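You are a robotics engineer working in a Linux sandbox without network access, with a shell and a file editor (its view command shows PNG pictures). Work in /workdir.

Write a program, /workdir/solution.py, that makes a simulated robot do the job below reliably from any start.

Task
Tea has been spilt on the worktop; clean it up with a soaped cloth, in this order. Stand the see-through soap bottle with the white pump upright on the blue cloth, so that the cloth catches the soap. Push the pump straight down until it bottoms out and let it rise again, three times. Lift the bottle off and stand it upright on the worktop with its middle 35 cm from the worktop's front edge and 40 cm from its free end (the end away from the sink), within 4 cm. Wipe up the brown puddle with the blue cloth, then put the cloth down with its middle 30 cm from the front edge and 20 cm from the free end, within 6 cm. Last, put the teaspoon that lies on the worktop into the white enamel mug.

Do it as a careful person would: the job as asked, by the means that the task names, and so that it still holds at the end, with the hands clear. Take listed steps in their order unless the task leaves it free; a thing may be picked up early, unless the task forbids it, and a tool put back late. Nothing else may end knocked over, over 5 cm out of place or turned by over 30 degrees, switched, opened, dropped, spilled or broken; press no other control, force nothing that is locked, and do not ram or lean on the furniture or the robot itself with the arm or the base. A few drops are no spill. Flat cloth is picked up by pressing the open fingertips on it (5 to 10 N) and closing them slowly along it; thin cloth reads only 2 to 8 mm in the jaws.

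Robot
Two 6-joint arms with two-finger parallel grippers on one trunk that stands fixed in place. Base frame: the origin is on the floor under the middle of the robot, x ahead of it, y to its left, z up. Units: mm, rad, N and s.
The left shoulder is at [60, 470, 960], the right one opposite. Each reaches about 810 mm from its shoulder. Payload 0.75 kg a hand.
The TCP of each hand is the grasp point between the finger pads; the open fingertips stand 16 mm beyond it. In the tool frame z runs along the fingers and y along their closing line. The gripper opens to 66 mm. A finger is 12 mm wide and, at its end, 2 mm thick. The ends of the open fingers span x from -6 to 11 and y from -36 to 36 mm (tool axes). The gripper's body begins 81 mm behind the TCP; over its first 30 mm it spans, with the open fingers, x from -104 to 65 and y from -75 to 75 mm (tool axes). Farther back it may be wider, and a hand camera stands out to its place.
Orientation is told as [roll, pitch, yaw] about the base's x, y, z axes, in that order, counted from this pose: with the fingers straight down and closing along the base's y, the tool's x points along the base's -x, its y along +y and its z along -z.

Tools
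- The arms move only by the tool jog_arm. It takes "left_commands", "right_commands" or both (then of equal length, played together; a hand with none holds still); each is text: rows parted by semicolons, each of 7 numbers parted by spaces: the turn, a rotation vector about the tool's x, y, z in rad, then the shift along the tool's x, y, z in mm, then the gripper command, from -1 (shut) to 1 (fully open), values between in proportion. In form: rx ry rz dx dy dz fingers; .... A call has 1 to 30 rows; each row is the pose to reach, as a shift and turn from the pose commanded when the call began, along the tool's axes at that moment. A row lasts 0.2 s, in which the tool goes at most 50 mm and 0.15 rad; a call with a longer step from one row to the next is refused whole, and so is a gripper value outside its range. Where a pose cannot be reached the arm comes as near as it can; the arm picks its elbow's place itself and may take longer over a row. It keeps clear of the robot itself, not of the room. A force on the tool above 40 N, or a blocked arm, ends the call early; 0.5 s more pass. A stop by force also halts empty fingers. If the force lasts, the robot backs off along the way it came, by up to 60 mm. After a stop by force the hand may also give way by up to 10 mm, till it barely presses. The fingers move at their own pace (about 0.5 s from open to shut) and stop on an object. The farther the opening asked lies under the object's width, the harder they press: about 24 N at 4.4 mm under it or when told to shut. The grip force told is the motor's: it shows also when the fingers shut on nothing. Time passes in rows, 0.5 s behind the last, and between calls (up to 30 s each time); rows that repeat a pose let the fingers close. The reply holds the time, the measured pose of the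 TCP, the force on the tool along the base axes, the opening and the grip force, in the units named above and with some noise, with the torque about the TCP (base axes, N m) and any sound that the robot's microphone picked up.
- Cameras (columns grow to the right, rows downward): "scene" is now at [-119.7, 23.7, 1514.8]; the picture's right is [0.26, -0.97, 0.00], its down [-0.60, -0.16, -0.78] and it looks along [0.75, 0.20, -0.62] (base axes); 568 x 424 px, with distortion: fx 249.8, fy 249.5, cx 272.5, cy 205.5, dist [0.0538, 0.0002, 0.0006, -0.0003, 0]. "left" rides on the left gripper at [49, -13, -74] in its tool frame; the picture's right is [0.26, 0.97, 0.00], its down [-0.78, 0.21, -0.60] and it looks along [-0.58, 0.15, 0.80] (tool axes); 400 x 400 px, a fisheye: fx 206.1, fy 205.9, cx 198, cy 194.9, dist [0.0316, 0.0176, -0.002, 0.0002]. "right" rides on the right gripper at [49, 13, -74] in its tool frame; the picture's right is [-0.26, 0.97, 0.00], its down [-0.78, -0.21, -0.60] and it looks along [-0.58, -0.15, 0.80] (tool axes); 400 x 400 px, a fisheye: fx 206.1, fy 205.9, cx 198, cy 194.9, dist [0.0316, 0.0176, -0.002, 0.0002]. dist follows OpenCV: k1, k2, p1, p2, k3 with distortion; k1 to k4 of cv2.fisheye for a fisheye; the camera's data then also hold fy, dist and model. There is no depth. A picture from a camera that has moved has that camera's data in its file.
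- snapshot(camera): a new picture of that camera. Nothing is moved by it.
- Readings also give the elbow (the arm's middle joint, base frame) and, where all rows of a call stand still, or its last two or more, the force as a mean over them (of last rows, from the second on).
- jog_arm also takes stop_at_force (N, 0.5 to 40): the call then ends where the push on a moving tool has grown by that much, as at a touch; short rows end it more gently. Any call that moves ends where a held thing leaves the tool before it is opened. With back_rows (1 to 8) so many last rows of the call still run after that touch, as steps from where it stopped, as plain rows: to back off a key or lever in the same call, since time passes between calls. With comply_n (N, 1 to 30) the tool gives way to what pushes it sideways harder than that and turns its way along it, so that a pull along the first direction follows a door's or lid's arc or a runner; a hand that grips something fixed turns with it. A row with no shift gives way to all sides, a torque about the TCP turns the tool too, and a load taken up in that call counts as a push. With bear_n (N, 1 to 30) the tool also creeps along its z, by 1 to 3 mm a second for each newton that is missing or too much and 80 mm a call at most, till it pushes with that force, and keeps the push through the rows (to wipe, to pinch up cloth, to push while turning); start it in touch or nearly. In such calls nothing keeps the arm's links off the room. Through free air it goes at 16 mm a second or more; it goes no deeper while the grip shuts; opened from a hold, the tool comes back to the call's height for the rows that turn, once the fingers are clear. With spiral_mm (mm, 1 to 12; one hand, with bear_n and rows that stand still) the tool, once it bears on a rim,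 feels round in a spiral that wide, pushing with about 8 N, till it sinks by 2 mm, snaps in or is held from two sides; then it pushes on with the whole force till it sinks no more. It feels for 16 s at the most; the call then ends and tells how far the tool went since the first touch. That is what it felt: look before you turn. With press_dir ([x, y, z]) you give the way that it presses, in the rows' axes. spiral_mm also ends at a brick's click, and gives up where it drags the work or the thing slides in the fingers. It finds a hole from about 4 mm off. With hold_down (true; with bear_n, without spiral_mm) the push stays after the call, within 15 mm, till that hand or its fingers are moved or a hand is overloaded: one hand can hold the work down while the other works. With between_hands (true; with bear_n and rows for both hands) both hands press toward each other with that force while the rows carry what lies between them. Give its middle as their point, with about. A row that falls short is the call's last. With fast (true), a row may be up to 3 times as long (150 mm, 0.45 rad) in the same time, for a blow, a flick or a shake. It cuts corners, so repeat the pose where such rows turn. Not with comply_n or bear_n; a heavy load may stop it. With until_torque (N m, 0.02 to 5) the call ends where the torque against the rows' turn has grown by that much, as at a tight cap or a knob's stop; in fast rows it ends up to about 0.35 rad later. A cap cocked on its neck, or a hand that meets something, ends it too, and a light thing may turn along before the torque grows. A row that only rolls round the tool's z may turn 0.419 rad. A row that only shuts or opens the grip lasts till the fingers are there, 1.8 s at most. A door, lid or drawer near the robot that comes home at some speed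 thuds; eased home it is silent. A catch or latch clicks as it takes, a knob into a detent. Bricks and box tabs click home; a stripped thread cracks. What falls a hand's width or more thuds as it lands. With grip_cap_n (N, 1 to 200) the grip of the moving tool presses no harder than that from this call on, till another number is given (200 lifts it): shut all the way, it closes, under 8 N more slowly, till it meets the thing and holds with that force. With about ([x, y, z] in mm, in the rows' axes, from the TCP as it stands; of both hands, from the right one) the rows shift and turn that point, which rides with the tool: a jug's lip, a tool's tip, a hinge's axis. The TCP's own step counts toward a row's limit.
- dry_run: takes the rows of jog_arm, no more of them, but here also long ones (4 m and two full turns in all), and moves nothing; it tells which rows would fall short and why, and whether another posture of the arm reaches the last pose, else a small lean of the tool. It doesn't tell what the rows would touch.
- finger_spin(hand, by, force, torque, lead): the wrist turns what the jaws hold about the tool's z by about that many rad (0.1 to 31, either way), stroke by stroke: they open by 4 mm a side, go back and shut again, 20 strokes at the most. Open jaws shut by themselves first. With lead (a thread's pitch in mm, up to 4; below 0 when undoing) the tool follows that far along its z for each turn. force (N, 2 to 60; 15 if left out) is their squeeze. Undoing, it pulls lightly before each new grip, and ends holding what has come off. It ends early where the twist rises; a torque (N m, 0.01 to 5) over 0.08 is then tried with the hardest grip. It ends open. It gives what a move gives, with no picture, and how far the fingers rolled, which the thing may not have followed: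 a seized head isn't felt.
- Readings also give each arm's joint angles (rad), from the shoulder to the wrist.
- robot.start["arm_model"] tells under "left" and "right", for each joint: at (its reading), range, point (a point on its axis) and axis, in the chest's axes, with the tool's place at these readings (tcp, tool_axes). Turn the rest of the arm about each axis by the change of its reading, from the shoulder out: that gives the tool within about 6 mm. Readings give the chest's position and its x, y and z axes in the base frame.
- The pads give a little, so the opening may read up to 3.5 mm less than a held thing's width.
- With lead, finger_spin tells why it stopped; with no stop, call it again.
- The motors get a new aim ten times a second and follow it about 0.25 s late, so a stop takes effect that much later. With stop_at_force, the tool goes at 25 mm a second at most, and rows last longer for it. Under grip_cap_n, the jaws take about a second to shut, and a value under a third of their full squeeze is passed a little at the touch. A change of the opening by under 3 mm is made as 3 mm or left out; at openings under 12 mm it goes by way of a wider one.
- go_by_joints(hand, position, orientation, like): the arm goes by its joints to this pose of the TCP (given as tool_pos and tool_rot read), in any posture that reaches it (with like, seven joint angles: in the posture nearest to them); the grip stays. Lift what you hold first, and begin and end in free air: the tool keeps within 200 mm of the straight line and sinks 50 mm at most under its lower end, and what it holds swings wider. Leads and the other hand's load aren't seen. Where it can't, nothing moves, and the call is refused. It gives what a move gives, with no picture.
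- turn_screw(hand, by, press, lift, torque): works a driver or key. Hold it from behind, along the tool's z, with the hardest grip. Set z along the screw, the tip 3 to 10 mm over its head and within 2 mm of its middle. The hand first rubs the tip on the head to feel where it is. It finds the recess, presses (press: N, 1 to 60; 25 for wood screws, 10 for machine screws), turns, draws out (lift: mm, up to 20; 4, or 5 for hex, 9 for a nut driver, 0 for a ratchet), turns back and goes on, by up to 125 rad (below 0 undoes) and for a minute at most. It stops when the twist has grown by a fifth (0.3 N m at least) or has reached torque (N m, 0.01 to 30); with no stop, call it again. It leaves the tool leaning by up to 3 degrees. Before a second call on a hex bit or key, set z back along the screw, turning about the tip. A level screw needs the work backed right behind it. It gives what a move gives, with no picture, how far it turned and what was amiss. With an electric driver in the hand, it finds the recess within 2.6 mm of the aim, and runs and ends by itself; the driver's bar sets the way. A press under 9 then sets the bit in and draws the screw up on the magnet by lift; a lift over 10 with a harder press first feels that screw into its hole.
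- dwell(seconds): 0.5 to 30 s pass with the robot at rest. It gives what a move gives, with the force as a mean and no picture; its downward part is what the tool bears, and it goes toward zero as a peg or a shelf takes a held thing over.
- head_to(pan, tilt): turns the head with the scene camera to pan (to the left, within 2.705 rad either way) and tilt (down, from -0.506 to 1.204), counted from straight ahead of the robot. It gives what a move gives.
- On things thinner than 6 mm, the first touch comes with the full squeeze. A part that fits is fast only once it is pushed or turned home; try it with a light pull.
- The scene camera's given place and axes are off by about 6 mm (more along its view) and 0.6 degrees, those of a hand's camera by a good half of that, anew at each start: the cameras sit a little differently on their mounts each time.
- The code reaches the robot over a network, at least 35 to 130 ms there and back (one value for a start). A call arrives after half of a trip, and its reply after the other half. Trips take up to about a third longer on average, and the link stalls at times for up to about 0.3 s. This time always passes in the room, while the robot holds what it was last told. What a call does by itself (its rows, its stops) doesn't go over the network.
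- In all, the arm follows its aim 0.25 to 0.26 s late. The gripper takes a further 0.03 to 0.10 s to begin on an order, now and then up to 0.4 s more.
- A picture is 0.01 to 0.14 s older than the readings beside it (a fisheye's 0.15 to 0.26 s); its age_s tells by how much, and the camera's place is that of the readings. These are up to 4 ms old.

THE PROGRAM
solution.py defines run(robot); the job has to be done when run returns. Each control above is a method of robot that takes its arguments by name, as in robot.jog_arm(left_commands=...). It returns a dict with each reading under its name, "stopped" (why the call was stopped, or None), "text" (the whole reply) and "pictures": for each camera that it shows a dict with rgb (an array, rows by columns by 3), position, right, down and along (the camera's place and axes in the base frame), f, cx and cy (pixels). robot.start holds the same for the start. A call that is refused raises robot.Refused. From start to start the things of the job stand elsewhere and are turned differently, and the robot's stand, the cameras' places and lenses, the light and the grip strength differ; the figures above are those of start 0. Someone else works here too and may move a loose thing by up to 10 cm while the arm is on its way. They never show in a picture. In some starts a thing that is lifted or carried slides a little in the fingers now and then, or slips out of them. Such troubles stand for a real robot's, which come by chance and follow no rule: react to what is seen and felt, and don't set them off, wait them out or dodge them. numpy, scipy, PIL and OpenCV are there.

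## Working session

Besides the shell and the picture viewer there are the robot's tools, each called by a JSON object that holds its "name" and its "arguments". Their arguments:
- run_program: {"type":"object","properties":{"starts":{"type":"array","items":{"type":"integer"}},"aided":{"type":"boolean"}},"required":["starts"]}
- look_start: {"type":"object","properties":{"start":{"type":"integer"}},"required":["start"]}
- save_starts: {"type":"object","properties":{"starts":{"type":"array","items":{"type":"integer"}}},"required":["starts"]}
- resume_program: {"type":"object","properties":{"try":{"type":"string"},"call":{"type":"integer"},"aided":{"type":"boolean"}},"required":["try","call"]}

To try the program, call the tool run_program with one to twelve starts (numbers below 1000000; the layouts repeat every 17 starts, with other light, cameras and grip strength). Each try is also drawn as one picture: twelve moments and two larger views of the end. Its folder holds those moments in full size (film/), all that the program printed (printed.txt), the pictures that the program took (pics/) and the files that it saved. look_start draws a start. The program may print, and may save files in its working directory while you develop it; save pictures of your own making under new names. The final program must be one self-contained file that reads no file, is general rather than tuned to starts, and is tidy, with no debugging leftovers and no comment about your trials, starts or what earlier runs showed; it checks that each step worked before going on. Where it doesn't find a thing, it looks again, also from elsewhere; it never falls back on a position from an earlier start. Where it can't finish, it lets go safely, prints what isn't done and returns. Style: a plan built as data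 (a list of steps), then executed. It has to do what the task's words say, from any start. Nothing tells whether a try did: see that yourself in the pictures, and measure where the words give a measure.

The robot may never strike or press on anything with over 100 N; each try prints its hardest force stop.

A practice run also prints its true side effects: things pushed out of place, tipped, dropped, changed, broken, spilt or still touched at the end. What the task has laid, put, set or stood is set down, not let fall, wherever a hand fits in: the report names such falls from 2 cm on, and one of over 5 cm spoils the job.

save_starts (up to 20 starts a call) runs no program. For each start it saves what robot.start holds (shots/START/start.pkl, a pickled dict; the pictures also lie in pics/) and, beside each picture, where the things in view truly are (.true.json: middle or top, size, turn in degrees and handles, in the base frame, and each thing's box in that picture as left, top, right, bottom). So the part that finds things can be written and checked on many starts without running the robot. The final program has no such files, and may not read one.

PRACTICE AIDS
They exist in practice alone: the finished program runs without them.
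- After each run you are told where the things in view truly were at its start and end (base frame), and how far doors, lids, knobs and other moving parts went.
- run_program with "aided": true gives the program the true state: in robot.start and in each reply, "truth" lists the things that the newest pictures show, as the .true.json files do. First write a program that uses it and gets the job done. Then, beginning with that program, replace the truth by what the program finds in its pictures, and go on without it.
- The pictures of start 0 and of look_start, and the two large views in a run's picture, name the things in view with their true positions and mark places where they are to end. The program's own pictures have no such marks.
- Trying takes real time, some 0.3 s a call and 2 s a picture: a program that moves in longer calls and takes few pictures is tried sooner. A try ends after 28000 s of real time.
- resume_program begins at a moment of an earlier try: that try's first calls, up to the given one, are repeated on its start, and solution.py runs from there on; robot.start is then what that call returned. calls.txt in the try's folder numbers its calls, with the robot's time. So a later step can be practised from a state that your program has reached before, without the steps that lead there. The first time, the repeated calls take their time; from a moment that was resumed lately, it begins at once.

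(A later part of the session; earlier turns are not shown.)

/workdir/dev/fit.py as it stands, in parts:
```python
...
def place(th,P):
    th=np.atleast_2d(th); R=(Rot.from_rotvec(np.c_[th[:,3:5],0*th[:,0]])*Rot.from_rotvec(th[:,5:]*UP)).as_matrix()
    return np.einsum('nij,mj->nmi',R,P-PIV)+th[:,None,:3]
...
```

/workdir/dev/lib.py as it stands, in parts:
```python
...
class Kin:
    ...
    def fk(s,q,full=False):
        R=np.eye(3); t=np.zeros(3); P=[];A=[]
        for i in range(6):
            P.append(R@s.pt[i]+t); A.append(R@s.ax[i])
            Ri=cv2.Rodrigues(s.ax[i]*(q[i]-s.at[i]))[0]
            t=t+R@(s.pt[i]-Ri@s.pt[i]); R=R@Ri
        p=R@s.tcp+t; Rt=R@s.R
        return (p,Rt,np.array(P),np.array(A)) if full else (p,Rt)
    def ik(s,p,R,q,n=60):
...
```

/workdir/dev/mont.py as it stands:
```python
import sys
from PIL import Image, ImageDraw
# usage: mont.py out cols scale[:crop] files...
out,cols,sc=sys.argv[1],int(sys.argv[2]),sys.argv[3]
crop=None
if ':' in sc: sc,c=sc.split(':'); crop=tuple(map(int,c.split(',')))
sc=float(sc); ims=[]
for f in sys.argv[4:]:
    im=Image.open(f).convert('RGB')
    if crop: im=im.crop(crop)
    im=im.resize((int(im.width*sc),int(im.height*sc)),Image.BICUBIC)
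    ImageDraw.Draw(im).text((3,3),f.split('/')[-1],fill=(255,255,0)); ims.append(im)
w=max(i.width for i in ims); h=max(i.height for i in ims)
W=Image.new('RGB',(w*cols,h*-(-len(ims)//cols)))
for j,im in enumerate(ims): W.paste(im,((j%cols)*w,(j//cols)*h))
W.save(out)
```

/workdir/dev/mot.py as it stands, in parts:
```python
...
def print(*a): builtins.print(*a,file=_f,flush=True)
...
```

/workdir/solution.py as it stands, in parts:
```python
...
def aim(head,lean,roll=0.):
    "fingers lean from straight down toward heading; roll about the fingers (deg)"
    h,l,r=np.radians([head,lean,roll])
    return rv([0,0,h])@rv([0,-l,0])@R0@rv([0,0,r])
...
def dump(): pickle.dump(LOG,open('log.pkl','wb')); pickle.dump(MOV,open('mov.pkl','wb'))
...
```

```bash
cd /workdir/dev; cat > t6.py <<'E'
from lib import *
import sys
np.set_printoptions(precision=0,suppress=True,linewidth=170)
s=pickle.load(open('../shots/3/start.pkl','rb')); K=Kin(s,'left')
M=pickle.load(open(sys.argv[1]+'/mov.pkl','rb')); last=None
for i,(h,cp,cR,p,R,q,F) in enumerate(M):
    qc,e=K.ik(cp,cR,q); qm,e=K.ik(p,R,q)
    if last is not None and i<62: print(i,'dq',1000*(qm-last),'lag',1000*(qm-qc),'err',p-cp,'F',F, 'fk',round(np.linalg.norm(K.fk(q)[0]-p),1))
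    last=qm
E
python3 t6.py ../runs/004_start3; grep -E "dwell|byj" ../runs/004_start3/log.txt | cut -c1-120
```

```text
1 dq [-51.  13.  -6.  11.  39.  55.] lag [  7.  -4.  14. -12. -11.   1.] err [-3. -2. -6.] F [-12.  -2.  -2.] fk 0.3
2 dq [ 15. -39.  33. -30. -36. -12.] lag [-3. 31.  0.  4.  0. -1.] err [  6.   1. -11.] F [14.  2.  0.] fk 1.0
3 dq [ 40.  -3.  32.  12. -13. -59.] lag [-6.  5.  2. -9.  3.  1.] err [ 0.  2. -4.] F [4. 2. 4.] fk 0.5
4 dq [ 20. -13.   4.   4. -50.  93.] lag [-6. 27.  3. -8.  7. -7.] err [  3.   2. -13.] F [14.  2. -2.] fk 0.6
5 dq [122. -97. 115.  82. -85. -67.] lag [-12.  29.  -2. -14.  10.  12.] err [  5.   2. -11.] F [14. -0.  0.] fk 0.4
6 dq [ -64.  256. -319. -162.   14.   90.] lag [-3. -3. 19.  3.  1. -7.] err [-3.  1. -6.] F [-12.  -1.  -2.] fk 0.5
7 dq [  17. -106.  164.  141.   43. -149.] lag [ -5.  29.   0. -11.  -6.   8.] err [  6.   2. -14.] F [14. -1. -0.] fk 0.7
8 dq [-41.  -2. -11. -33.  44.  47.] lag [ 3. -0. 17.  2. -2. -7.] err [-3. -1. -6.] F [-12.  -1.  -3.] fk 0.7
9 dq [-127.   39.  -64.  -43.  132.   51.] lag [ 2. -2. 14. -6. -2. -6.] err [-3. -1. -5.] F [-12.  -3.  -3.] fk 0.2
10 dq [ 124.    1.  -30.   32. -133.  -29.] lag [ -8.   5.  11. -14.  10.  13.] err [-2.  2. -8.] F [-9.  2. -4.] fk 0.4
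11 dq [ -85.    2.  120.   59.   99. -107.] lag [  3.   1.  -4. -10.  -4.   3.] err [ 0. -1. -1.] F [ 1. -1.  6.] fk 0.3
12 dq [-24.  12.   3. -62.  -2.  29.] lag [  2.  -1.  14.   8.   3. -13.] err [-3. -1. -3.] F [-9. -2.  0.] fk 0.6
13 dq [-15. -63. -30. -85.  49.  80.] lag [ 0. 32. 13. -5. -1.  2.] err [  3.   0. -17.] F [ 3. -1. -8.] fk 0.4
14 dq [ 72.  -2. -34.  66. -70. -44.] lag [-10.  -0.  13. -19.   9.   5.] err [-3.  3. -8.] F [-10.   1.  -2.] fk 0.7
15 dq [ -9.   2.  22.  12. -23.  24.] lag [-3.  1. -1. -8. 13. -4.] err [-2. -0. -1.] F [ 1. -0.  5.] fk 0.2
16 dq [ 1. -0.  2. -8. -7. 18.] lag [-2.  7. 12. -5.  5. -7.] err [-1.  0. -8.] F [-6. -1. -3.] fk 0.3
17 dq [  1.  -1. -10. -12.  -1.  23.] lag [-2. 12. 14. -6.  3. -4.] err [ -1.   0. -11.] F [-6.  1. -5.] fk 0.3
18 dq [ -1.   1. -15. -11.   2.  22.] lag [-3. 18. 11. -6.  4. -3.] err [  1.   1. -12.] F [-4.  0. -6.] fk 0.3
19 dq [  0.   0. -13. -12.  -1.  21.] lag [-2. 23. 10. -7.  2. -2.] err [  2.   1. -14.] F [-1. -0. -6.] fk 0.3
20 dq [  1.  -0. -14.  -9.  -0.  21.] lag [-2. 27.  9. -6.  0. -1.] err [  4.   1. -15.] F [-0.  2. -7.] fk 0.7
21 dq [  0.  -1. -10.  -9.   1.  17.] lag [-2. 31. 11. -4. -0. -5.] err [  4.   1. -17.] F [ 2.  1. -8.] fk 0.5
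22 dq [ -0.  -1.  -2.   3.   0. -10.] lag [ -2.  26.  -3. -11.   1.   5.] err [  5.   1. -11.] F [12.  2.  2.] fk 0.6
23 dq [  1.  -0.  14.  10.  -1. -22.] lag [ -1.  21.  -2. -12.   1.   4.] err [ 3.  0. -9.] F [9. 1. 3.] fk 0.4
24 dq [  1.  -1.  13.  13.  -4. -20.] lag [-0. 15. -2. -9. -2.  4.] err [ 3.  0. -7.] F [7. 3. 3.] fk 0.2
25 dq [ -0.   0.  11.  10.   2. -20.] lag [ -0.  10.  -3. -11.   1.   4.] err [ 2.  0. -5.] F [5. 2. 4.] fk 0.1
26 dq [  1.   0.  13.  11.  -2. -20.] lag [  0.   5.  -2. -11.  -0.   5.] err [ 1.  0. -3.] F [2. 1. 4.] fk 0.3
27 dq [  0.   0.  13.  12.   0. -23.] lag [  0.  -0.  -1. -10.   1.   3.] err [-1. -0. -1.] F [0. 2. 5.] fk 0.4
28 dq [ -1.   0. -58. -58.   0. 118.] lag [-0. 30. 15. -3. -5. -2.] err [  4.   1. -18.] F [ 3.  0. -8.] fk 0.4
29 dq [ 0. -0. -2. -2. -0.  2.] lag [-0. 30. 12. -4. -5. -0.] err [  5.   1. -18.] F [ 3. -1. -8.] fk 0.3
30 dq [-0.  0. -1.  0.  1. -1.] lag [-1. 30. 11. -4. -4. -1.] err [  5.   1. -17.] F [ 4. -1. -8.] fk 0.3
31 dq [ 132.  443. -484.   21. -205.   46.] lag [ -5.   2.  13. -13.   7.   6.] err [-2.  2. -8.] F [-15.   3.  -2.] fk 0.3
32 dq [-23.  56. -44.   1.   7.  -1.] lag [ 2.  4. 14. -5.  2. -5.] err [-2. -1. -9.] F [-17.   0.  -1.] fk 0.3
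33 dq [ -11.   54. -124.  -78.  122.  111.] lag [ 3.  4. 13. -6. -6.  4.] err [-0. -1. -8.] F [-17.  -0.  -4.] fk 0.9
34 dq [  48.  -62.  248.  198. -179. -282.] lag [ -3.  50. -10. -19.   7.  14.] err [  6.  -0. -26.] F [18. -1. -2.] fk 1.3
35 dq [ -51.  -10. -151. -180.  141.  212.] lag [ 4. 43. 15. -3. -6.  0.] err [  6.  -2. -31.] F [ 2. -2. -7.] fk 0.7
36 dq [  43.   76.  -53.   57. -128.  -30.] lag [ -3.   5.  11. -10.   9.   5.] err [-1.  1. -9.] F [-15.   4.  -0.] fk 0.8
37 dq [   8.  -72.  167.   87.  -17. -144.] lag [-0. 45. -1. -9. -3.  4.] err [  6.  -0. -26.] F [18. -1. -2.] fk 0.5
38 dq [  34.  137. -200. -163.   42.  243.] lag [ -1.  -2.  22.   2.  -8. -10.] err [-1.  2. -8.] F [-17.   2.  -1.] fk 0.8
39 dq [ -56. -209.  324.  222.    6. -286.] lag [  3.  46.  -5. -11.   1.   3.] err [  5.  -2. -24.] F [17. -3. -2.] fk 0.9
40 dq [  -8.   24. -119.  -67.   58.   93.] lag [ 4. -2. 19. -3. -8. -2.] err [-2. -1. -8.] F [-14.   0.  -2.] fk 0.7
41 dq [  72.   34.  -42.  -89. -119.   50.] lag [-5.  4. 12. -2.  8. -2.] err [-1.  2. -7.] F [-16.   4.  -0.] fk 0.6
42 dq [-45.  33. -87. -27.  92.  68.] lag [  3.  -1.  24.   9. -10. -15.] err [-1. -0. -8.] F [-16.   2.  -3.] fk 0.3
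43 dq [  30.    4.   87.  209. -120. -179.] lag [-3. 12.  1. -3.  2. -2.] err [ 2.  1. -8.] F [4. 0. 4.] fk 0.8
44 dq [-36. -47. 153. -47.  95. -17.] lag [ 4. 45. -3.  0. -6. -0.] err [  5.  -2. -24.] F [18. -4. -3.] fk 0.4
45 dq [  -2.  -30. -165. -259.    1.  352.] lag [  1.  41.  23.   8.  -5. -12.] err [  5.  -1. -32.] F [ 2. -2. -7.] fk 0.8
46 dq [   1.   12.   -3.  140.   -4. -191.] lag [ -1.   1.   5. -10.   4.   4.] err [-1.  0. -4.] F [1. 1. 6.] fk 0.7
47 dq [-1.  2. -2. -5.  1. 15.] lag [-2.  7. 15.  1.  3. -2.] err [ -1.   0. -10.] F [-15.   2.  -2.] fk 0.4
48 dq [  0.   1. -11. -13.   1.  20.] lag [-1. 11. 16.  2.  3. -3.] err [ -0.   0. -13.] F [-13.   1.  -3.] fk 0.4
49 dq [  1.  -1. -10. -15.  -4.  21.] lag [-1. 13. 18.  1. -2. -3.] err [  1.   0. -15.] F [-10.   1.  -3.] fk 0.1
50 dq [ -1.   1. -15. -15.   2.  23.] lag [-1. 17. 15.  1. -2. -2.] err [  2.   1. -16.] F [-10.   0.  -5.] fk 0.1
51 dq [  0.  -1. -12. -18.   0.  24.] lag [-1. 19. 16. -1. -3.  1.] err [  2.   1. -18.] F [-10.   1.  -6.] fk 0.3
52 dq [  0.   0. -14. -14.   2.  21.] lag [-1. 22. 15. -1. -4.  0.] err [  3.   0. -19.] F [-8.  1. -5.] fk 0.3
53 dq [ -0.   1.  -3.   5.   2. -12.] lag [ -1.  20.  -1. -11.   0.  10.] err [  4.   0. -12.] F [ 5. -0.  2.] fk 0.3
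54 dq [ -0.   0.  12.  16.   1. -24.] lag [ -1.  17.  -2. -10.   3.   7.] err [  3.   0. -10.] F [ 6. -1.  5.] fk 0.4
55 dq [  0.  -0.  12.  15.  -2. -21.] lag [-1. 14. -2. -9.  4.  8.] err [ 2.  0. -8.] F [ 5. -0.  4.] fk 0.3
56 dq [  0.   0.  17.  16.   0. -24.] lag [-1. 11.  3. -8.  5.  5.] err [ 1. -0. -8.] F [ 5. -1.  4.] fk 0.2
57 dq [  0.   1.  11.  14.  -3. -20.] lag [-1.  8.  2. -8.  4.  7.] err [ 0. -0. -6.] F [4. 0. 5.] fk 0.5
58 dq [  0.  -1.   9.  15.  -2. -20.] lag [-0.  3. -0. -8.  3.  8.] err [-0. -0. -3.] F [1. 1. 5.] fk 0.5
59 dq [ -0.   1. -51. -75.   5. 114.] lag [-1. 24. 22.  5. -1. -6.] err [  3.   0. -22.] F [-6. -0. -5.] fk 0.4
60 dq [  0.  -1.  -6. -10.  -2.   7.] lag [-0. 23. 16. -5. -3.  0.] err [  3.   0. -21.] F [-6.  2. -6.] fk 0.9
61 dq [-0.  0. -1.  1.  0. -1.] lag [-0. 23. 15. -4. -3. -0.] err [  3.   0. -20.] F [-5.  1. -5.] fk 0.6
byj t 2.6 err [-1.4 -1.1 -0.9] [ 0.731 -0.352 -0.666] q [ 0.005 -0.161  2.084  1.529  1.012  1.278] want [ 0.003 -0.16  
dwell [-1.1 -0.9 -1.7]
dwell [-0.7  0.  -1.9]
byj t 33.6 err [  4.6   0.7 -17.5] [0.34  2.391 0.234] q [ 0.002 -0.161  2.025  1.473  1.011  1.401] want [ 0.002 -0.161
byj t 36.0 err [-1.7  2.2 -8.5] [ 0.565  1.107 -0.206] q [0.134 0.283 1.539 1.494 0.808 1.447] want [0.139 0.281 1.526 1
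dwell [-0.6  1.4 -7.7]
dwell [ 0.1 -0.2 -3.9]
byj t 67.4 err [  3.1   0.3 -20.6] [0.578 2.173 0.172] q [0.138 0.284 1.468 1.415 0.808 1.569] want [0.138 0.286 1.475 1
byj t 70.8 err [  1.6   0.4 -19.7] [0.196 2.035 0.356] q [ 0.318  0.283  1.471  0.026  0.901 -0.035] want [ 0.323  0.248
dwell [  1.4   0.5 -19.6]
dwell [-0.4  0.5 -3.6]
byj t 102.3 err [ -1.2   0.5 -13.9] [ 0.582  1.593 -0.168] q [ 0.321  0.253  1.395  0.019  0.998 -0.038] want [ 0.321  0
```

```bash
cd /workdir; mkdir -p src; cat > src/10_geometry.py <<'E'
import cv2
import numpy as np
from scipy import ndimage
from scipy.spatial.transform import Rotation

UP = np.array([0.0, 0.0, 1.0])
FINGERS_DOWN = np.diag([-1.0, 1.0, -1.0])

# Sizes in mm.
WORKTOP_Z = 910.0
COLLAR_Z, PUMP_TOP_Z, NOZZLE_REACH = 160.0, 204.0, 65.0
PAD = np.array([3.0, 0.0, 0.0])     # middle of the finger pads, tool frame
TIP = np.array([3.0, 0.0, 16.0])    # middle of the fingertips, tool frame


class Trouble(Exception):
    """An action did not go as planned."""


# ---------------------------------------------------------------- geometry

def unit(v):
    return np.asarray(v, float) / np.linalg.norm(v)


def turn(vector):
    """Rotation matrix of a rotation vector."""
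    return cv2.Rodrigues(np.asarray(vector, float))[0]


def turn_between(a, b):
    """Rotation vector, in base axes, that takes orientation a to b."""
    return Rotation.from_matrix(b @ a.T).as_rotvec()


def toward(heading):
    return np.array([np.cos(heading), np.sin(heading), 0.0])


def heading_of(v):
    return np.arctan2(v[1], v[0])


def at_height(p, z):
    return np.array([p[0], p[1], z], float)


def apart(a, b):
    """Distance between two places, seen from above."""
    return float(np.hypot(a[0] - b[0], a[1] - b[1]))


def hand_axes(heading, lean, roll=0.0):
    """Fingers leaning from straight down toward a heading, rolled about their own axis."""
    return turn(heading * UP) @ turn([0, -lean, 0]) @ FINGERS_DOWN @ turn(roll * UP)


class Picture:
    """A picture with its camera's lens and place."""

    def __init__(self, data, shift=0.0):
        self.rgb = np.ascontiguousarray(data["rgb"])
        self.eye = np.asarray(data["position"], float) + shift
        self.axes = np.array([data["right"], data["down"], data["along"]], float).T
        self.focal = np.array([data["f"], data.get("fy", data["f"])])
        self.centre = np.array([data["cx"], data["cy"]])
        self.dist = np.asarray(data.get("dist", np.zeros(5)), float)
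        self.fisheye = data.get("model") == "fisheye"

    def pixels(self, points):
        x, y, z = np.moveaxis((np.asarray(points, float) - self.eye) @ self.axes, -1, 0)
        d = self.dist
        if self.fisheye:
            r = np.hypot(x, y) + 1e-9
            angle = np.minimum(np.arctan2(r, z), 1.6)
            s = angle * angle
            k = angle * (1 + s * (d[0] + s * (d[1] + s * (d[2] + s * d[3])))) / r
            u, v = x * k, y * k
        else:
            x, y = x / np.maximum(z, 1), y / np.maximum(z, 1)
            s = x * x + y * y
            k = 1 + s * (d[0] + s * (d[1] + s * d[4]))
            u = x * k + 2 * d[2] * x * y + d[3] * (s + 2 * x * x)
            v = y * k + 2 * d[3] * x * y + d[2] * (s + 2 * y * y)
        return np.stack([u, v], -1) * self.focal + self.centre

    def sample(self, image, points, outside=0.0):
        """Values of an image of this camera at a two-dimensional array of points."""
        uv = self.pixels(points).astype(np.float32)
        return cv2.remap(image, uv[..., 0], uv[..., 1], cv2.INTER_LINEAR, borderValue=(outside,) * 4)

    def log_colour(self, blur):
        return np.log(cv2.GaussianBlur(self.rgb.astype(np.float32), (0, 0), blur) + 20)

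E
cat > src/20_outline.py <<'E'

# ---------------------------------------------------------------- fitting outlines to pictures
# An outline is a list of pieces: (points, tangents, outward directions, shade), where shade is
# +1 if the inside is lighter than the outside, -1 if it is darker and 0 if it may be either.

def straight(a, b, outward, shade, count):
    a, b = np.asarray(a, float), np.asarray(b, float)
    points = np.linspace(a, b, count + 2)[1:-1]
    return points, np.tile(unit(b - a), (count, 1)), np.tile(unit(outward), (count, 1)), np.full(count, shade)


def arc(radius, z, first, last, shade, count):
    outward = np.array([toward(a) for a in np.linspace(first, last, count + 2)[1:-1]])
    return radius * outward + z * UP, np.cross(UP, outward), outward, np.full(count, shade)


def tube(a, b, radius, eye, shade, count):
    """The two sides of a cylinder from a to b, as seen from the eye."""
    a, b = np.asarray(a, float), np.asarray(b, float)
    side = unit(np.cross(b - a, eye - a))
    front = unit(np.cross(side, b - a))
    sine = radius / max((eye - a) @ front, 1.5 * radius)
    normals = [sine * front + s * np.sqrt(1 - sine ** 2) * side for s in (-1, 1)]
    return [straight(a + radius * n, b + radius * n, n, shade, count) for n in normals]


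def bottle_outline(eye):
    """The soap bottle about the middle of its collar, with the nozzle along x."""
    a = heading_of(eye)
    return [*tube(-145 * UP, -50 * UP, 35.5, eye, -1, 16), arc(34, -157, a - 1.2, a + 1.2, -1, 12),
            *tube(-8 * UP, 7 * UP, 16, eye, 0, 4), arc(16, -8, a - 1.3, a + 1.3, 1, 10),
            arc(16, 6.5, a + 1.4, a + 2.5, 1, 4), arc(16, 6.5, a - 2.5, a - 1.4, 1, 4),
            arc(15.5, 6.5, a - 1.3, a + 1.3, 1, 8), *tube(7 * UP, 24 * UP, 4.3, eye, 0, 4),
            *tube(30 * UP, 43 * UP, 14.3, eye, 0, 4), arc(14.3, 29.5, a - 1.3, a + 1.3, 0, 10),
            arc(13.3, 44, a + 1.9, a + 4.4, 1, 10),
            *tube([16, 0, 36.4], [58, 0, 34.1], 3.5, eye, 1, 8), *tube([61, 0, 32], [65, 0, 24], 3.2, eye, 0, 3)]


def finger_outline(width):
    """The ends of both fingers in the tool frame."""
    pieces = []
    for s in (-1, 1):
        y = s * width / 2
        pieces += [straight([8, y + 1.5 * s, 16], [13.5, y + 15 * s, -14], [1, 0, 1], -1, 10),
                   straight([8, y, 16], [-2, y, 16], [0, -s, 1], -1, 8),
                   straight([-2, y, 16], [-7, y, -14], [-1, -s, 0], -1, 10)]
    return pieces


def pose_axes(poses):
    """Rotations of poses given as rows of (x, y, z, tilt about x, tilt about y, heading)."""
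    tilts = Rotation.from_rotvec(poses[..., 3:6] * [1, 1, 0])
    return (tilts * Rotation.from_rotvec(poses[..., 5:6] * UP)).as_matrix()


def placed(poses, points):
    return np.einsum("...ij,mj->...mi", pose_axes(poses), points) + poses[..., None, :3]


def edge_score(picture, outline, pose, blur):
    """A function that tells how well the outline lies on edges, for poses near the given one."""
    pieces = outline(pose_axes(pose).T @ (picture.eye - pose[:3]))
    points, tangents, outward, shade = (np.concatenate(part) for part in zip(*pieces))
    here, ahead, out = (picture.pixels(placed(pose, points + d)) for d in (0, 0.5 * tangents, 0.5 * outward))
    normal = (ahead - here)[:, ::-1] * [1, -1]
    normal *= (np.sign(np.sum(normal * (out - here), 1)) / (np.linalg.norm(normal, axis=1) + 1e-9))[:, None]
    image = picture.log_colour(blur)
    slopes = [cv2.Scharr(image, -1, dx, 1 - dx) * (blur / 12.8) for dx in (1, 0)]

    def score(poses):
        world = placed(poses, points)
        gx, gy = (picture.sample(slope, world) for slope in slopes)
        across = gx * normal[:, :1] + gy * normal[:, 1:]
        along = gy * normal[:, :1] - gx * normal[:, 1:]
        strength = np.sqrt(np.mean(across ** 2, -1)) * np.where(shade * across.mean(-1) > 0, 0.3, 1)
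        strength = np.maximum(strength - np.sqrt(np.mean(along ** 2, -1)), 0)
        return np.mean(strength / (strength + 0.2), -1)
    return score


def fit_outline(picture, outline, pose, spread):
    """The pose near the given one at which the outline fits best, and how well it fits (0 to 1)."""
    random = np.random.default_rng(0)
    pose, spread = np.asarray(pose, float), np.asarray(spread, float)
    cover = np.diag(spread ** 2)
    floor = np.diag(np.minimum(spread, [1, 1, 1, 0.008, 0.008, 0.03]) ** 2)
    for blur, count, rounds in ((2.5, 3000, 3), (1.5, 1000, 4), (0.8, 600, 8)):
        score = edge_score(picture, outline, pose, blur)
        cover = cover + floor
        for _ in range(rounds):
            poses = random.multivariate_normal(pose, cover, count)
            best = poses[np.argsort(-score(poses))[:count // 40]]
            pose, cover = best[:len(best) // 2].mean(0), 0.25 * cover + 0.75 * np.cov(best.T)
    return pose, float(score(pose[None])[0])

E
cat > src/40_arm.py <<'E'

# ---------------------------------------------------------------- the arms

class Arm:
    """One arm: its kinematics, its readings and moves that allow for its joints' friction."""

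    JOINTS = [0, 1, 3, 4, 5, 6]

    def __init__(self, robot, hand):
        self.robot, self.hand = robot, hand
        model = robot.start["arm_model"][hand]
        chest, chest_axes = np.array(robot.start["chest position"]), np.array(robot.start["chest axes"])
        self.zero, self.limits = (np.array(model[key])[self.JOINTS] for key in ("at", "range"))
        self.pivots = np.array(model["point"])[self.JOINTS] @ chest_axes + chest
        self.axles = np.array([unit(a) for a in np.array(model["axis"])[self.JOINTS] @ chest_axes])
        self.zero_pos = np.array(model["tcp"]) @ chest_axes + chest
        self.zero_rot = Rotation.from_matrix((np.array(model["tool_axes"]) @ chest_axes).T).as_matrix()
        self.shoulder = self.pivots[1]
        self.camera_error = None
        self.load = 0.0
        self.read(robot.start)
        self.grip = self.width
        self.aim = self.pos, self.rot

    def read(self, reply):
        self.pos = np.array(reply[f"{self.hand}_tool_pos"])
        self.rot = Rotation.from_euler("xyz", reply[f"{self.hand}_tool_rot"]).as_matrix() @ FINGERS_DOWN
        self.joints = np.array(reply[f"{self.hand}_joint angles"])[self.JOINTS]
        self.wrench = np.r_[reply[f"{self.hand}_wrist_force"], reply[f"{self.hand}_wrist_torque"]]
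        self.width = reply[f"{self.hand}_width"]
        self.stopped = reply["stopped"]

    def forward(self, joints):
        """Position and axes of the tool, and the joints' pivots and axles."""
        rot, shift, pivots, axles = np.eye(3), np.zeros(3), [], []
        for pivot, axle, angle in zip(self.pivots, self.axles, joints - self.zero):
            pivots.append(rot @ pivot + shift)
            axles.append(rot @ axle)
            step = turn(axle * angle)
            shift, rot = shift + rot @ (pivot - step @ pivot), rot @ step
        return rot @ self.zero_pos + shift, rot @ self.zero_rot, np.array(pivots), np.array(axles)

    def inverse(self, pos, rot, joints):
        """Joint angles near the given ones for a pose, and by how many mm they miss it."""
        for _ in range(40):
            now, axes, pivots, axles = self.forward(joints)
            error = np.r_[pos - now, 200 * turn_between(axes, rot)]
            if np.linalg.norm(error) < 0.05:
                break
            jacobian = np.vstack([np.cross(axles, now - pivots).T, 200 * axles.T])
            step = np.linalg.solve(jacobian.T @ jacobian + 25 * np.eye(6), jacobian.T @ error)
            joints = np.clip(joints + step * min(1, 0.3 / np.abs(step).max()), *self.limits.T)
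        return joints, np.linalg.norm(error)

    def bearing(self, place):
        return heading_of(np.asarray(place) - self.shoulder)

    def postures(self, pos, rot):
        """The joint angles, one set for each way of turning the wrist, that reach a pose."""
        waist = self.zero[0] + (self.bearing(pos) - self.bearing(self.zero_pos)) * self.axles[0, 2]
        upper, miss = self.inverse(pos, rot, np.array([waist, 0.2, 1.5, 0, 0.8, 0]))
        found = []
        for wrist in ([0, 0.8, 0], [0, 0.8, 2], [0, 0.8, -2], [0, -0.6, 2], [0, -0.6, -2], [1.5, 0.6, 1.5],
                      [-1.5, 0.6, -1.5], [1.5, -0.6, 1.5], [-1.5, -0.6, -1.5], [1.5, 0.6, -1.5], [-1.5, 0.6, 1.5]):
            joints, miss = self.inverse(pos, rot, np.r_[upper[:3], wrist])
            if miss < 1 and all(np.abs(joints - other).max() > 0.1 for other in found):
                found.append(joints)
        return found

    def torques(self, joints, wrench):
        pos, _, pivots, axles = self.forward(joints)
        return np.cross(axles, pos - pivots) @ wrench[:3] / 1000 + axles @ wrench[3:]

    def lags(self, joints):
        """How far each joint rests from its command after turning forward, and after turning back."""
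        reach = apart(self.forward(joints)[0], self.shoulder)
        sag = self.torques(joints, np.r_[-self.load * UP, 0, 0, 0]) / STIFFNESS
        return (sag + np.array([-4, 1, -2, -6, -4, -5]) / 1000,
                sag + np.array([4, 0.068 * reach, 15, 4, 7, 5]) / 1000)

    def send(self, poses, grip, **options):
        """Command the poses as they are, one row each, with the jaws opened to grip mm."""
        self.grip = self.grip if grip is None else grip
        jaws = np.clip(self.grip / 33 - 1, -1, 1)
        poses, last = list(poses), self.aim
        rows = []
        for pos, rot in poses:
            spin = turn_between(last[1], rot)
            count = int(max(np.linalg.norm(pos - last[0]) / 45, np.linalg.norm(spin) / 0.14)) + 1
            rows += [(last[0] + (pos - last[0]) * k / count, turn(spin * k / count) @ last[1])
                     for k in range(1, count + 1)]
            last = pos, rot
        for first in range(0, len(rows), 30):
            (pos, rot), batch = self.aim, rows[first:first + 30]
            text = "; ".join(" ".join(f"{v:.4f}" for v in (*turn_between(rot, r) @ rot, *(p - pos) @ rot, jaws))
                             for p, r in batch)
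            self.read(self.robot.jog_arm(**{f"{self.hand}_commands": text}, **options))
            self.aim = batch[-1]
            if self.stopped or "bear_n" in options:
                self.aim = self.forward(self.joints - self.torques(self.joints, self.wrench) / STIFFNESS)[:2]
            if self.stopped:
                break

    def path(self, pos, rot, pace):
        """Poses on the straight line from the tool to a pose, pace mm apart."""
        spin = turn_between(self.rot, rot)
        count = int(max(np.linalg.norm(pos - self.pos), 250 * np.linalg.norm(spin)) / pace) + 1
        return [(self.pos + (pos - self.pos) * k / count, turn(spin * k / count) @ self.rot)
                for k in range(1, count + 1)]

    def follow(self, poses, grip=None, **options):
        """Go through the poses, commanding each joint as far beyond as friction will hold it back."""
        joints = self.inverse(self.pos, self.rot, self.joints)[0]
        lag = joints - self.inverse(*self.aim, joints)[0]
        commands = []
        for pos, rot in poses:
            ahead = self.inverse(pos, rot, joints)[0]
            change, joints = ahead - joints, ahead
            lag += np.clip(np.where(change > 0, *self.lags(joints)) - lag, -10 * abs(change), 10 * abs(change))
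            commands.append(self.forward(joints - lag)[:2])
        self.send(commands, grip, **options)

    def move(self, pos, rot=None, pace=30, grip=None, **options):
        self.follow(self.path(np.asarray(pos, float), self.rot if rot is None else rot, pace), grip, **options)

    def jaws(self, grip, rows=2, **options):
        self.send([self.aim] * rows, grip, **options)

    def swing(self, pos, rot, joints):
        """Go by the joints into a posture, through free air."""
        angles = Rotation.from_matrix(rot @ FINGERS_DOWN).as_euler("xyz")
        self.read(self.robot.go_by_joints(hand=self.hand, position=np.asarray(pos).tolist(),
                                          orientation=angles.tolist(), like=np.insert(joints, 2, 0).tolist()))
        self.aim = np.asarray(pos, float), rot

    def look(self):
        """A picture of the hand's camera, its place corrected by where it sees the fingertips."""
        data = self.robot.snapshot(camera=self.hand)["pictures"][self.hand]
        if self.camera_error is None:
            pieces = [tuple(part @ self.rot.T for part in piece[:3]) + piece[3:] for piece in finger_outline(self.width)]
            pose, fit = fit_outline(Picture(data), lambda eye: pieces, np.r_[self.pos, 0, 0, 0], [4, 4, 4, 0, 0, 0])
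            self.camera_error = (pose[:3] - self.pos) @ self.rot
            print('camera', self.camera_error, fit)
        return Picture(data, -self.rot @ self.camera_error)

STIFFNESS = np.array([430., 265, 227, 100, 100, 100])
E
cat > dev/spy.py <<'E'

# ---- development wrapper
import pickle as _pk, builtins as _b, traceback as _tb
np.set_printoptions(precision=2, suppress=True, linewidth=200)
_log = open('log.txt', 'w'); _calls = []
def print(*a, **k): _b.print(*a, file=_log, flush=True)
class _Spy:
    def __init__(s, r): s._r = r; s.start = r.start; s.Refused = r.Refused; s.last = r.start; _calls.append(('start', {}, r.start))
    def __getattr__(s, n):
        f = getattr(s._r, n)
        def g(**k):
            o = f(**k); _calls.append((n, k, o)); s.last = o
            h = k.get('hand') or ('left' if 'left_commands' in k else 'right' if 'right_commands' in k else None)
            opt = {a: b for a, b in k.items() if 'commands' not in a and a not in ('hand', 'orientation', 'like', 'position')}
            if h and h + '_tool_pos' in o:
                print(f"  #{len(_calls)-1} t{o['t']} {h[0].upper()} {n[:3]}{k.get(h+'_commands','').count(';')+1}", o[h+'_tool_pos'], 'F', o[h+'_wrist_force'], 'w', o[h+'_width'], opt or '', o['stopped'] or '', o.get('sound', ''))
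                known = ('tool_pos','tool_rot','wrist_force','wrist_torque','width','grip_force','joint angles','elbow','chest','head pan','joints allow')
                ex = [l for l in o['text'].split('\n') if not l.startswith('t:') and not any(x in l[:30] for x in known)]
                if ex: print('     TEXT', ex)
            else: print(f"  #{len(_calls)-1} {n}", opt)
            return o
        return g
_run = run
def run(robot):
    try: _run(_Spy(robot))
    except Exception: print(_tb.format_exc()); _b.print(_tb.format_exc()[-300:])
    finally: _pk.dump(_calls, open('calls.pkl', 'wb'))
def truth(robot, name):
    for n, k, o in _calls[::-1]:
        for t in o.get('truth', []):
            if t['name'] == name: return t
E
cat > dev/e4.py <<'E'
D=np.radians
def take_bottle(robot,L,b,nozzle,head):
    rot=hand_axes(head,D(78),np.pi); pose=np.r_[b[0],b[1],WORKTOP_Z+COLLAR_Z,0,0,nozzle]
    for back in (100,45):
        tilt=turn(np.r_[pose[3:5],0]); want=pose[:3]-tilt@rot@(PAD+back*UP)
        L.move(want,tilt@rot,grip=66); print('miss',L.pos-want)
        pose,fit=fit_outline(L.look(),bottle_outline,pose,[8,8,8,.04,.04,.1]); print('fit',pose[:3],np.degrees(pose[3:]),fit)
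    tilt=turn(np.r_[pose[3:5],0]); want=pose[:3]-tilt@rot@(PAD-2*UP)
    L.move(want,tilt@rot,pace=12); print('miss',L.pos-want)
    p2,fit=fit_outline(L.look(),bottle_outline,pose,[3,3,3,.02,.02,.1]); print('in tool',(p2[:3]-L.pos)@L.rot,fit)
    L.jaws(0,4)
def run(robot):
    L=Arm(robot,'left')
    robot.head_to(pan=0.2,tilt=0.78)
    b=np.array(truth(robot,'soap pump bottle')['centre']); c=np.array(truth(robot,'microfibre cloth')['centre'])
    head=D(-75); rot=hand_axes(head,D(78),np.pi); p=at_height(b,1100)-rot[:,2]*170
    Q=L.postures(p,rot); print(Q)
    L.swing(p,rot,min(Q,key=lambda q:np.abs(q[3:]).max()))
    take_bottle(robot,L,b,np.pi,head)
    z0=L.pos[2]; r0=L.rot; L.load=5
    L.move(L.pos+20*UP,pace=6); print(truth(robot,'soap pump bottle')); L.look(); robot.snapshot(camera='scene')
    goal=at_height(c,z0+20); r1=turn(D(20)*UP)@r0
    L.move(goal,r1,pace=15); print('miss',L.pos-goal,np.degrees(turn_between(r1,L.rot)),truth(robot,'soap pump bottle'))
    for k in range(8):
        L.send([(L.aim[0]-5*UP,L.aim[1])],None); print(L.pos[2]-z0,truth(robot,'soap pump bottle'))
    L.load=0
    L.jaws(66,3); print(truth(robot,'soap pump bottle'))
    L.move(L.pos-L.rot[:,2]*90,pace=15); L.look(); robot.snapshot(camera='scene'); print(truth(robot,'soap pump bottle'))
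E
cat > dev/mk.sh <<'E'
#!/bin/bash
cd /workdir; cat src/[1-4]*.py dev/$1.py dev/spy.py > solution.py
E
dev/mk.sh e4
```

```text
(no output)
```

{"name": "run_program", "arguments": {"starts": [0], "aided": true}}

```text
start 0: the program ran to its end; ended at 27 s after 25 calls; force stops 0; side effects: none; picture: runs/005_start0/film.png
truly, at the start (base frame, mm): soap pump bottle middle [450.0, 20.0, 991.0], turned 90.0 degrees; microfibre cloth middle [446.0, 241.0, 913.0], its own corners [[589.0, 115.0, 913.0], [575.0, 374.0, 913.0], [312.0, 363.0, 913.0], [327.0, 104.0, 914.0]], 100% lying open; soap pump middle [441.0, 20.0, 1104.0], slid to -0.0 (shut 0.0, open 13.0); left sink unit worktop top [588.0, 93.0, 910.0], turned -90.0 degrees; teaspoon middle [398.0, -171.0, 917.0], turned 123.0 degrees; enamel mug middle [631.0, -70.0, 950.0], turned 7.0 degrees
truly, at the end (base frame, mm): soap pump bottle middle [446.0, 255.0, 995.0], turned 109.0 degrees; microfibre cloth middle [446.0, 241.0, 913.0], its own corners [[589.0, 115.0, 913.0], [575.0, 374.0, 913.0], [312.0, 363.0, 913.0], [327.0, 104.0, 914.0]], 100% lying open; soap pump middle [437.0, 252.0, 1108.0], slid to -0.0 (shut 0.0, open 13.0); left sink unit worktop top [588.0, 93.0, 910.0], turned -90.0 degrees; teaspoon middle [398.0, -171.0, 917.0], turned 123.0 degrees; enamel mug middle [631.0, -70.0, 950.0], turned 7.0 degrees; soap pump collar middle [446.0, 255.0, 1001.0], turned 109.0 degrees
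truly, parts that move: soap pump slides from 0 (shut) to 13 (open) mm: -0 at the start, -0 to -0 on the way, -0 at the end; glass cleaner trigger turns from 0 (shut) to 20 (open) degrees: -0 at the start, -0 to -0 on the way, -0 at the end
```

```bash
cd /workdir; cat runs/005_start0/log.txt | sed "s/'name': 'soap pump bottle', //; s/'size': [^]]*\], //" | cut -c1-220
```

```text
  #1 head_to {'pan': 0.2, 'tilt': 0.78}
[array([ 0.33, -0.11,  1.98,  1.52,  0.95,  1.35]), array([ 0.33, -0.11,  1.98, -1.62, -0.95, -1.79])]
  #2 t3.7 L go_1 [407.4, 182.3, 1133.9] F [1.7, 1.7, 6.0] w 65.9   
  #3 t4.8 L jog3 [424.5, 115.9, 1087.0] F [-11.5, 7.9, -1.6] w 65.9   
miss [-0.02  0.82 -0.86]
  #4 snapshot {'camera': 'left'}
camera [ 4.11  1.49 -0.28] 0.6409154065647343
fit [ 443.05   11.23 1062.89] [ -0.3    0.65 185.95] 0.4072365556499428
  #5 t7.0 L jog3 [431.6, 55.2, 1066.9] F [-10.3, 9.4, -0.4] w 65.9   
miss [ 0.03  0.82 -2.31]
  #6 snapshot {'camera': 'left'}
fit [ 443.33    8.94 1066.62] [  0.23   0.45 189.17] 0.4136351524741459
  #7 t9.4 L jog5 [443.8, 8.2, 1060.1] F [-11.7, 11.6, -2.0] w 65.9   
miss [ 0.15  0.53 -3.16]
  #8 snapshot {'camera': 'left'}
in tool [ 7.63 -2.54 -6.51] 0.4008904699015286
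  #9 t11.7 L jog4 [446.2, 7.2, 1063.0] F [-1.8, 3.7, 4.3] w 27.2   
     TEXT ['left_mean force: [-4.67, 5.81, 2.36]', 'right_mean force: [-0.55, 0.63, -0.87]']
  #10 t13.1 L jog4 [446.6, 5.3, 1078.6] F [2.2, -1.0, -14.5] w 27.0   
{'centre': [450.0, 17.0, 1007.0], 'yaw': 89.0, 'tilt': 0, 'foot_top_z': [926.0, 1088.0]}
  #11 snapshot {'camera': 'left'}
  #12 snapshot {'camera': 'scene'}
  #13 t16.9 L jog16 [446.9, 240.9, 1082.2] F [16.4, -5.8, -5.3] w 27.0   
miss [ 0.9 -0.1 -0.8] [ 0.18 -0.05 -0.13] {'centre': [446.0, 254.0, 1011.0], 'yaw': 109.0, 'tilt': 0, 'foot_top_z': [929.0, 1092.0]}
  #14 t17.7 L jog1 [445.1, 241.2, 1080.4] F [11.7, -4.0, -2.6] w 27.0   
17.40000000000009 {'centre': [445.0, 254.0, 1009.0], 'yaw': 109.0, 'tilt': 0, 'foot_top_z': [927.0, 1090.0]}
  #15 t18.4 L jog1 [443.9, 242.0, 1078.4] F [8.8, -4.9, -1.8] w 27.0   
15.400000000000091 {'centre': [444.0, 255.0, 1007.0], 'yaw': 109.0, 'tilt': 1, 'foot_top_z': [925.0, 1088.0]}
  #16 t19.2 L jog1 [443.3, 242.4, 1077.0] F [5.1, -2.5, -0.1] w 27.0   
14.0 {'centre': [444.0, 255.0, 1005.0], 'yaw': 109.0, 'tilt': 1, 'foot_top_z': [923.0, 1087.0]}
  #17 t20.0 L jog1 [442.6, 242.7, 1076.5] F [1.6, -2.3, 3.5] w 27.0   
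13.5 {'centre': [444.0, 255.0, 1004.0], 'yaw': 109.0, 'tilt': 2, 'foot_top_z': [922.0, 1087.0]}
  #18 t20.7 L jog1 [442.0, 242.4, 1071.8] F [0.5, -1.8, 3.3] w 27.0   
8.799999999999955 {'centre': [444.0, 255.0, 1000.0], 'yaw': 109.0, 'tilt': 2, 'foot_top_z': [917.0, 1082.0]}
  #19 t21.5 L jog1 [442.2, 242.4, 1068.4] F [0.5, -1.2, 4.9] w 27.0   
5.400000000000091 {'centre': [443.0, 255.0, 996.0], 'yaw': 109.0, 'tilt': 2, 'foot_top_z': [913.0, 1078.0]}
  #20 t22.2 L jog1 [441.8, 242.4, 1067.6] F [0.9, -0.6, 7.1] w 27.0   
4.599999999999909 {'centre': [444.0, 255.0, 995.0], 'yaw': 109.0, 'tilt': 2, 'foot_top_z': [912.0, 1078.0]}
  #21 t23.0 L jog1 [442.3, 242.3, 1067.2] F [1.3, -1.5, 9.5] w 27.0   
4.2000000000000455 {'centre': [444.0, 255.0, 994.0], 'yaw': 109.0, 'tilt': 2, 'foot_top_z': [912.0, 1077.0]}
  #22 t25.2 L jog3 [442.6, 242.2, 1067.3] F [-0.9, 0.3, -1.0] w 65.9   
     TEXT ['left_mean force: [-0.34, 0.35, -0.44]', 'right_mean force: [-0.47, 0.34, -0.45]']
{'centre': [446.0, 255.0, 995.0], 'yaw': 109.0, 'tilt': 0, 'foot_top_z': [914.0, 1076.0]}
  #23 t26.9 L jog6 [391.1, 314.0, 1082.2] F [13.0, -2.7, -0.9] w 65.9   
  #24 snapshot {'camera': 'left'}
  #25 snapshot {'camera': 'scene'}
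{'centre': [446.0, 255.0, 995.0], 'yaw': 109.0, 'tilt': 0, 'foot_top_z': [914.0, 1076.0]}
```

```bash
cd /workdir/runs/005_start0/pics; ls | grep png | tr '\n' ' '; python3 /workdir/dev/mont.py /workdir/dev/z.png 3 1.5 $(ls *_left.png | tail -3); python3 /workdir/dev/mont.py /workdir/dev/z2.png 2 3:150,110,420,280 $(ls *_scene.png | tail -2); python3 - <<'E'
from PIL import Image
a=Image.open('/workdir/dev/z.png'); b=Image.open('/workdir/dev/z2.png')
W=Image.new('RGB',(max(a.width,b.width),a.height+b.height)); W.paste(a,(0,0)); W.paste(b,(0,a.height)); W.save('/workdir/dev/z.png')
E
```

```text
000_left.png 000_right.png 000_scene.png 004_left.png 007_left.png 009_left.png 013_left.png 014_scene.png 028_left.png 029_scene.png 
```

View /workdir/dev/z.png

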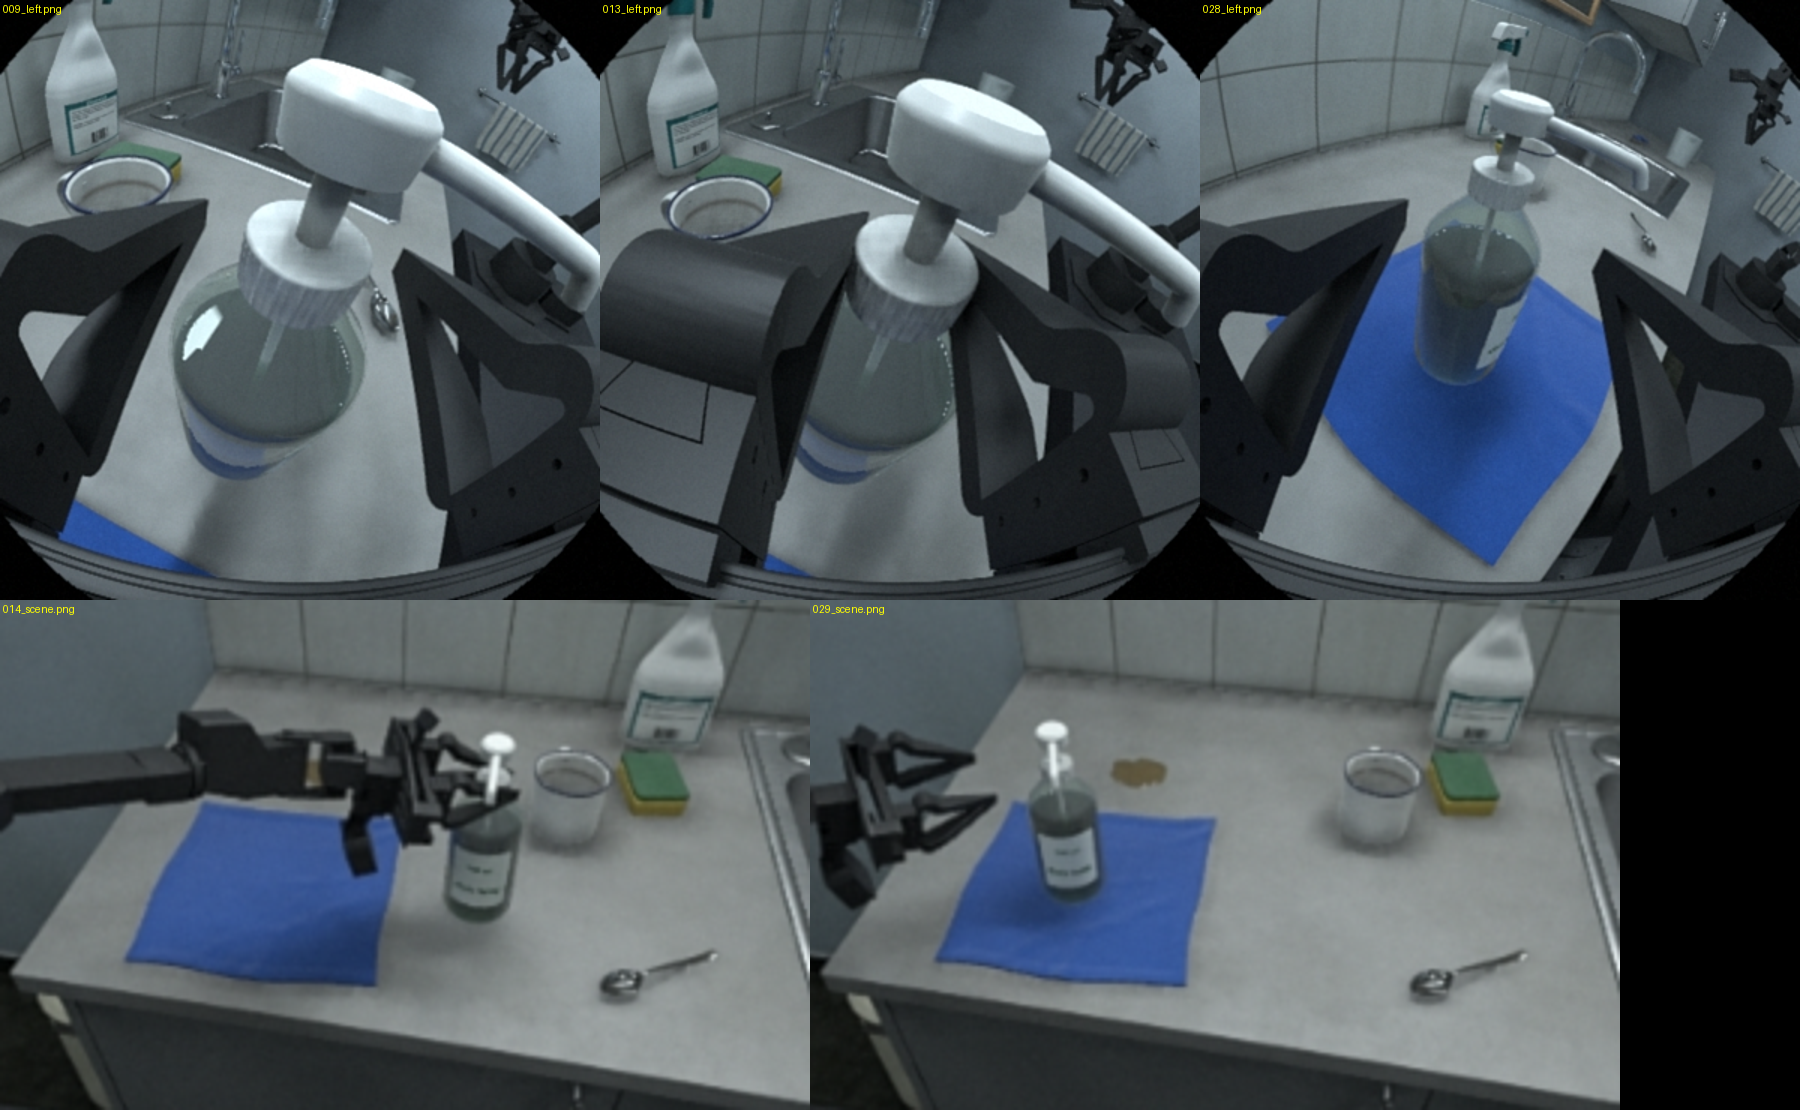

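```bash
cd /workdir/dev; cat > an.py <<'E'
import glob,pickle,sys,types,numpy as np
def load_src(pat='[1-4]*'):
    g={}
    for f in sorted(glob.glob(f'/workdir/src/{pat}.py')): exec(compile(open(f).read(),f,'exec'),g)
    return g
globals().update({k:v for k,v in load_src().items() if not k.startswith('__')})
np.set_printoptions(precision=1,suppress=True,linewidth=200)
def calls(run): return pickle.load(open(glob.glob(f'/workdir/runs/{run}/calls.pkl')[0],'rb'))
def arm_of(C,h): return Arm(types.SimpleNamespace(start=C[0][2]),h)
def aims(C,h):
    A=arm_of(C,h); aim=A.aim
    for i,(n,k,o) in enumerate(C):
        if n=='go_by_joints' and k['hand']==h: aim=np.array(k['position']),Rotation.from_euler('xyz',k['orientation']).as_matrix()@FINGERS_DOWN
        elif n=='jog_arm' and h+'_commands' in k:
            r=np.array(k[h+'_commands'].split(';')[-1].split(),float); aim=aim[0]+aim[1]@r[3:6],aim[1]@turn(r[:3])
        else: continue
        A.read(o); q=A.inverse(A.pos,A.rot,A.joints)[0]
        yield i,A,aim,q-A.inverse(*aim,q)[0],A.torques(q,A.wrench)
E
cat > t7.py <<'E'
from an import *
for i,A,aim,lag,tau in aims(calls(sys.argv[1]),'left'): print(i,'lag',(1000*lag).round(),'tau',np.round(tau,2).tolist(),A.pos-aim[0])
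E
python3 t7.py 005_start0
```

```text
2 lag [ -6.   3.  -5. -17.   9.   1.] tau [-0.7, -2.33, -2.5, 0.75, 0.16, -0.14] [ 0.4  1.7 -1.4]
3 lag [ -5.  -1.  14. -21.   3.  12.] tau [1.5, -1.0, 2.96, -1.14, 1.66, -0.09] [-2.2  3.  -7.7]
5 lag [ -5.   2.  17. -14.   5.   4.] tau [1.09, -1.36, 2.46, -0.85, 1.42, -0.1] [-1.8  3.3 -9.3]
7 lag [-5.  4. 19.  7.  7. -9.] tau [1.2, -0.54, 3.46, -0.82, 1.45, 0.06] [-0.8  3.  -9.4]
9 lag [-5.  7.  6.  1.  4.  2.] tau [-0.43, -2.85, -1.19, 0.24, 0.52, -0.01] [ 1.6  2.  -6.5]
10 lag [-2. 61. 22. -1.  0. -8.] tau [-0.4, 8.82, 5.99, -1.3, -0.85, 0.1] [  5.3  -3.  -46.1]
13 lag [ 3. 43.  4. -6. -7. -6.] tau [-1.89, 4.44, -0.94, 0.52, -2.33, 0.08] [  4.9  -1.6 -21.3]
14 lag [  2.  34.   4. -13.  -6.   1.] tau [-1.45, 2.66, -1.15, 0.31, -1.73, -0.11] [  3.1  -1.3 -18.1]
15 lag [  1.  25.   5. -14.  -6.   2.] tau [-0.41, 2.0, -1.01, 0.18, -1.14, -0.12] [  1.9  -0.5 -15.1]
16 lag [  1.  18.   4. -15.  -8.   3.] tau [-0.47, 0.83, -0.87, 0.18, -0.77, -0.07] [  1.3  -0.1 -11.5]
17 lag [  1.   9.   1. -16.  -9.   5.] tau [0.24, -1.09, -1.67, 0.32, 0.01, -0.07] [ 0.6  0.2 -7. ]
18 lag [  1.   8.   2. -16.  -7.   4.] tau [0.33, -1.18, -1.39, 0.19, 0.11, -0.12] [-0.  -0.1 -6.7]
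19 lag [  1.   6.  -0. -16.  -7.   6.] tau [0.1, -1.8, -1.93, 0.37, 0.2, -0.08] [ 0.2 -0.1 -5.1]
20 lag [ 0. -0. -1. -9. -4.  5.] tau [-0.19, -2.61, -2.75, 0.65, 0.35, -0.02] [-0.2 -0.1 -0.9]
21 lag [ 1. -6. -4. -1. -2.  6.] tau [0.08, -3.55, -3.8, 0.91, 0.73, 0.0] [ 0.3 -0.2  3.7]
22 lag [ 1. -4. -5.  3. -2.  5.] tau [0.2, 0.26, 0.52, -0.09, 0.14, 0.07] [ 0.6 -0.3  3.8]
23 lag [  7.  23.  -5.  -5. -11.   5.] tau [-1.48, 1.94, -1.94, 0.99, -1.82, 0.11] [ 3.6 -1.2 -7.3]
```

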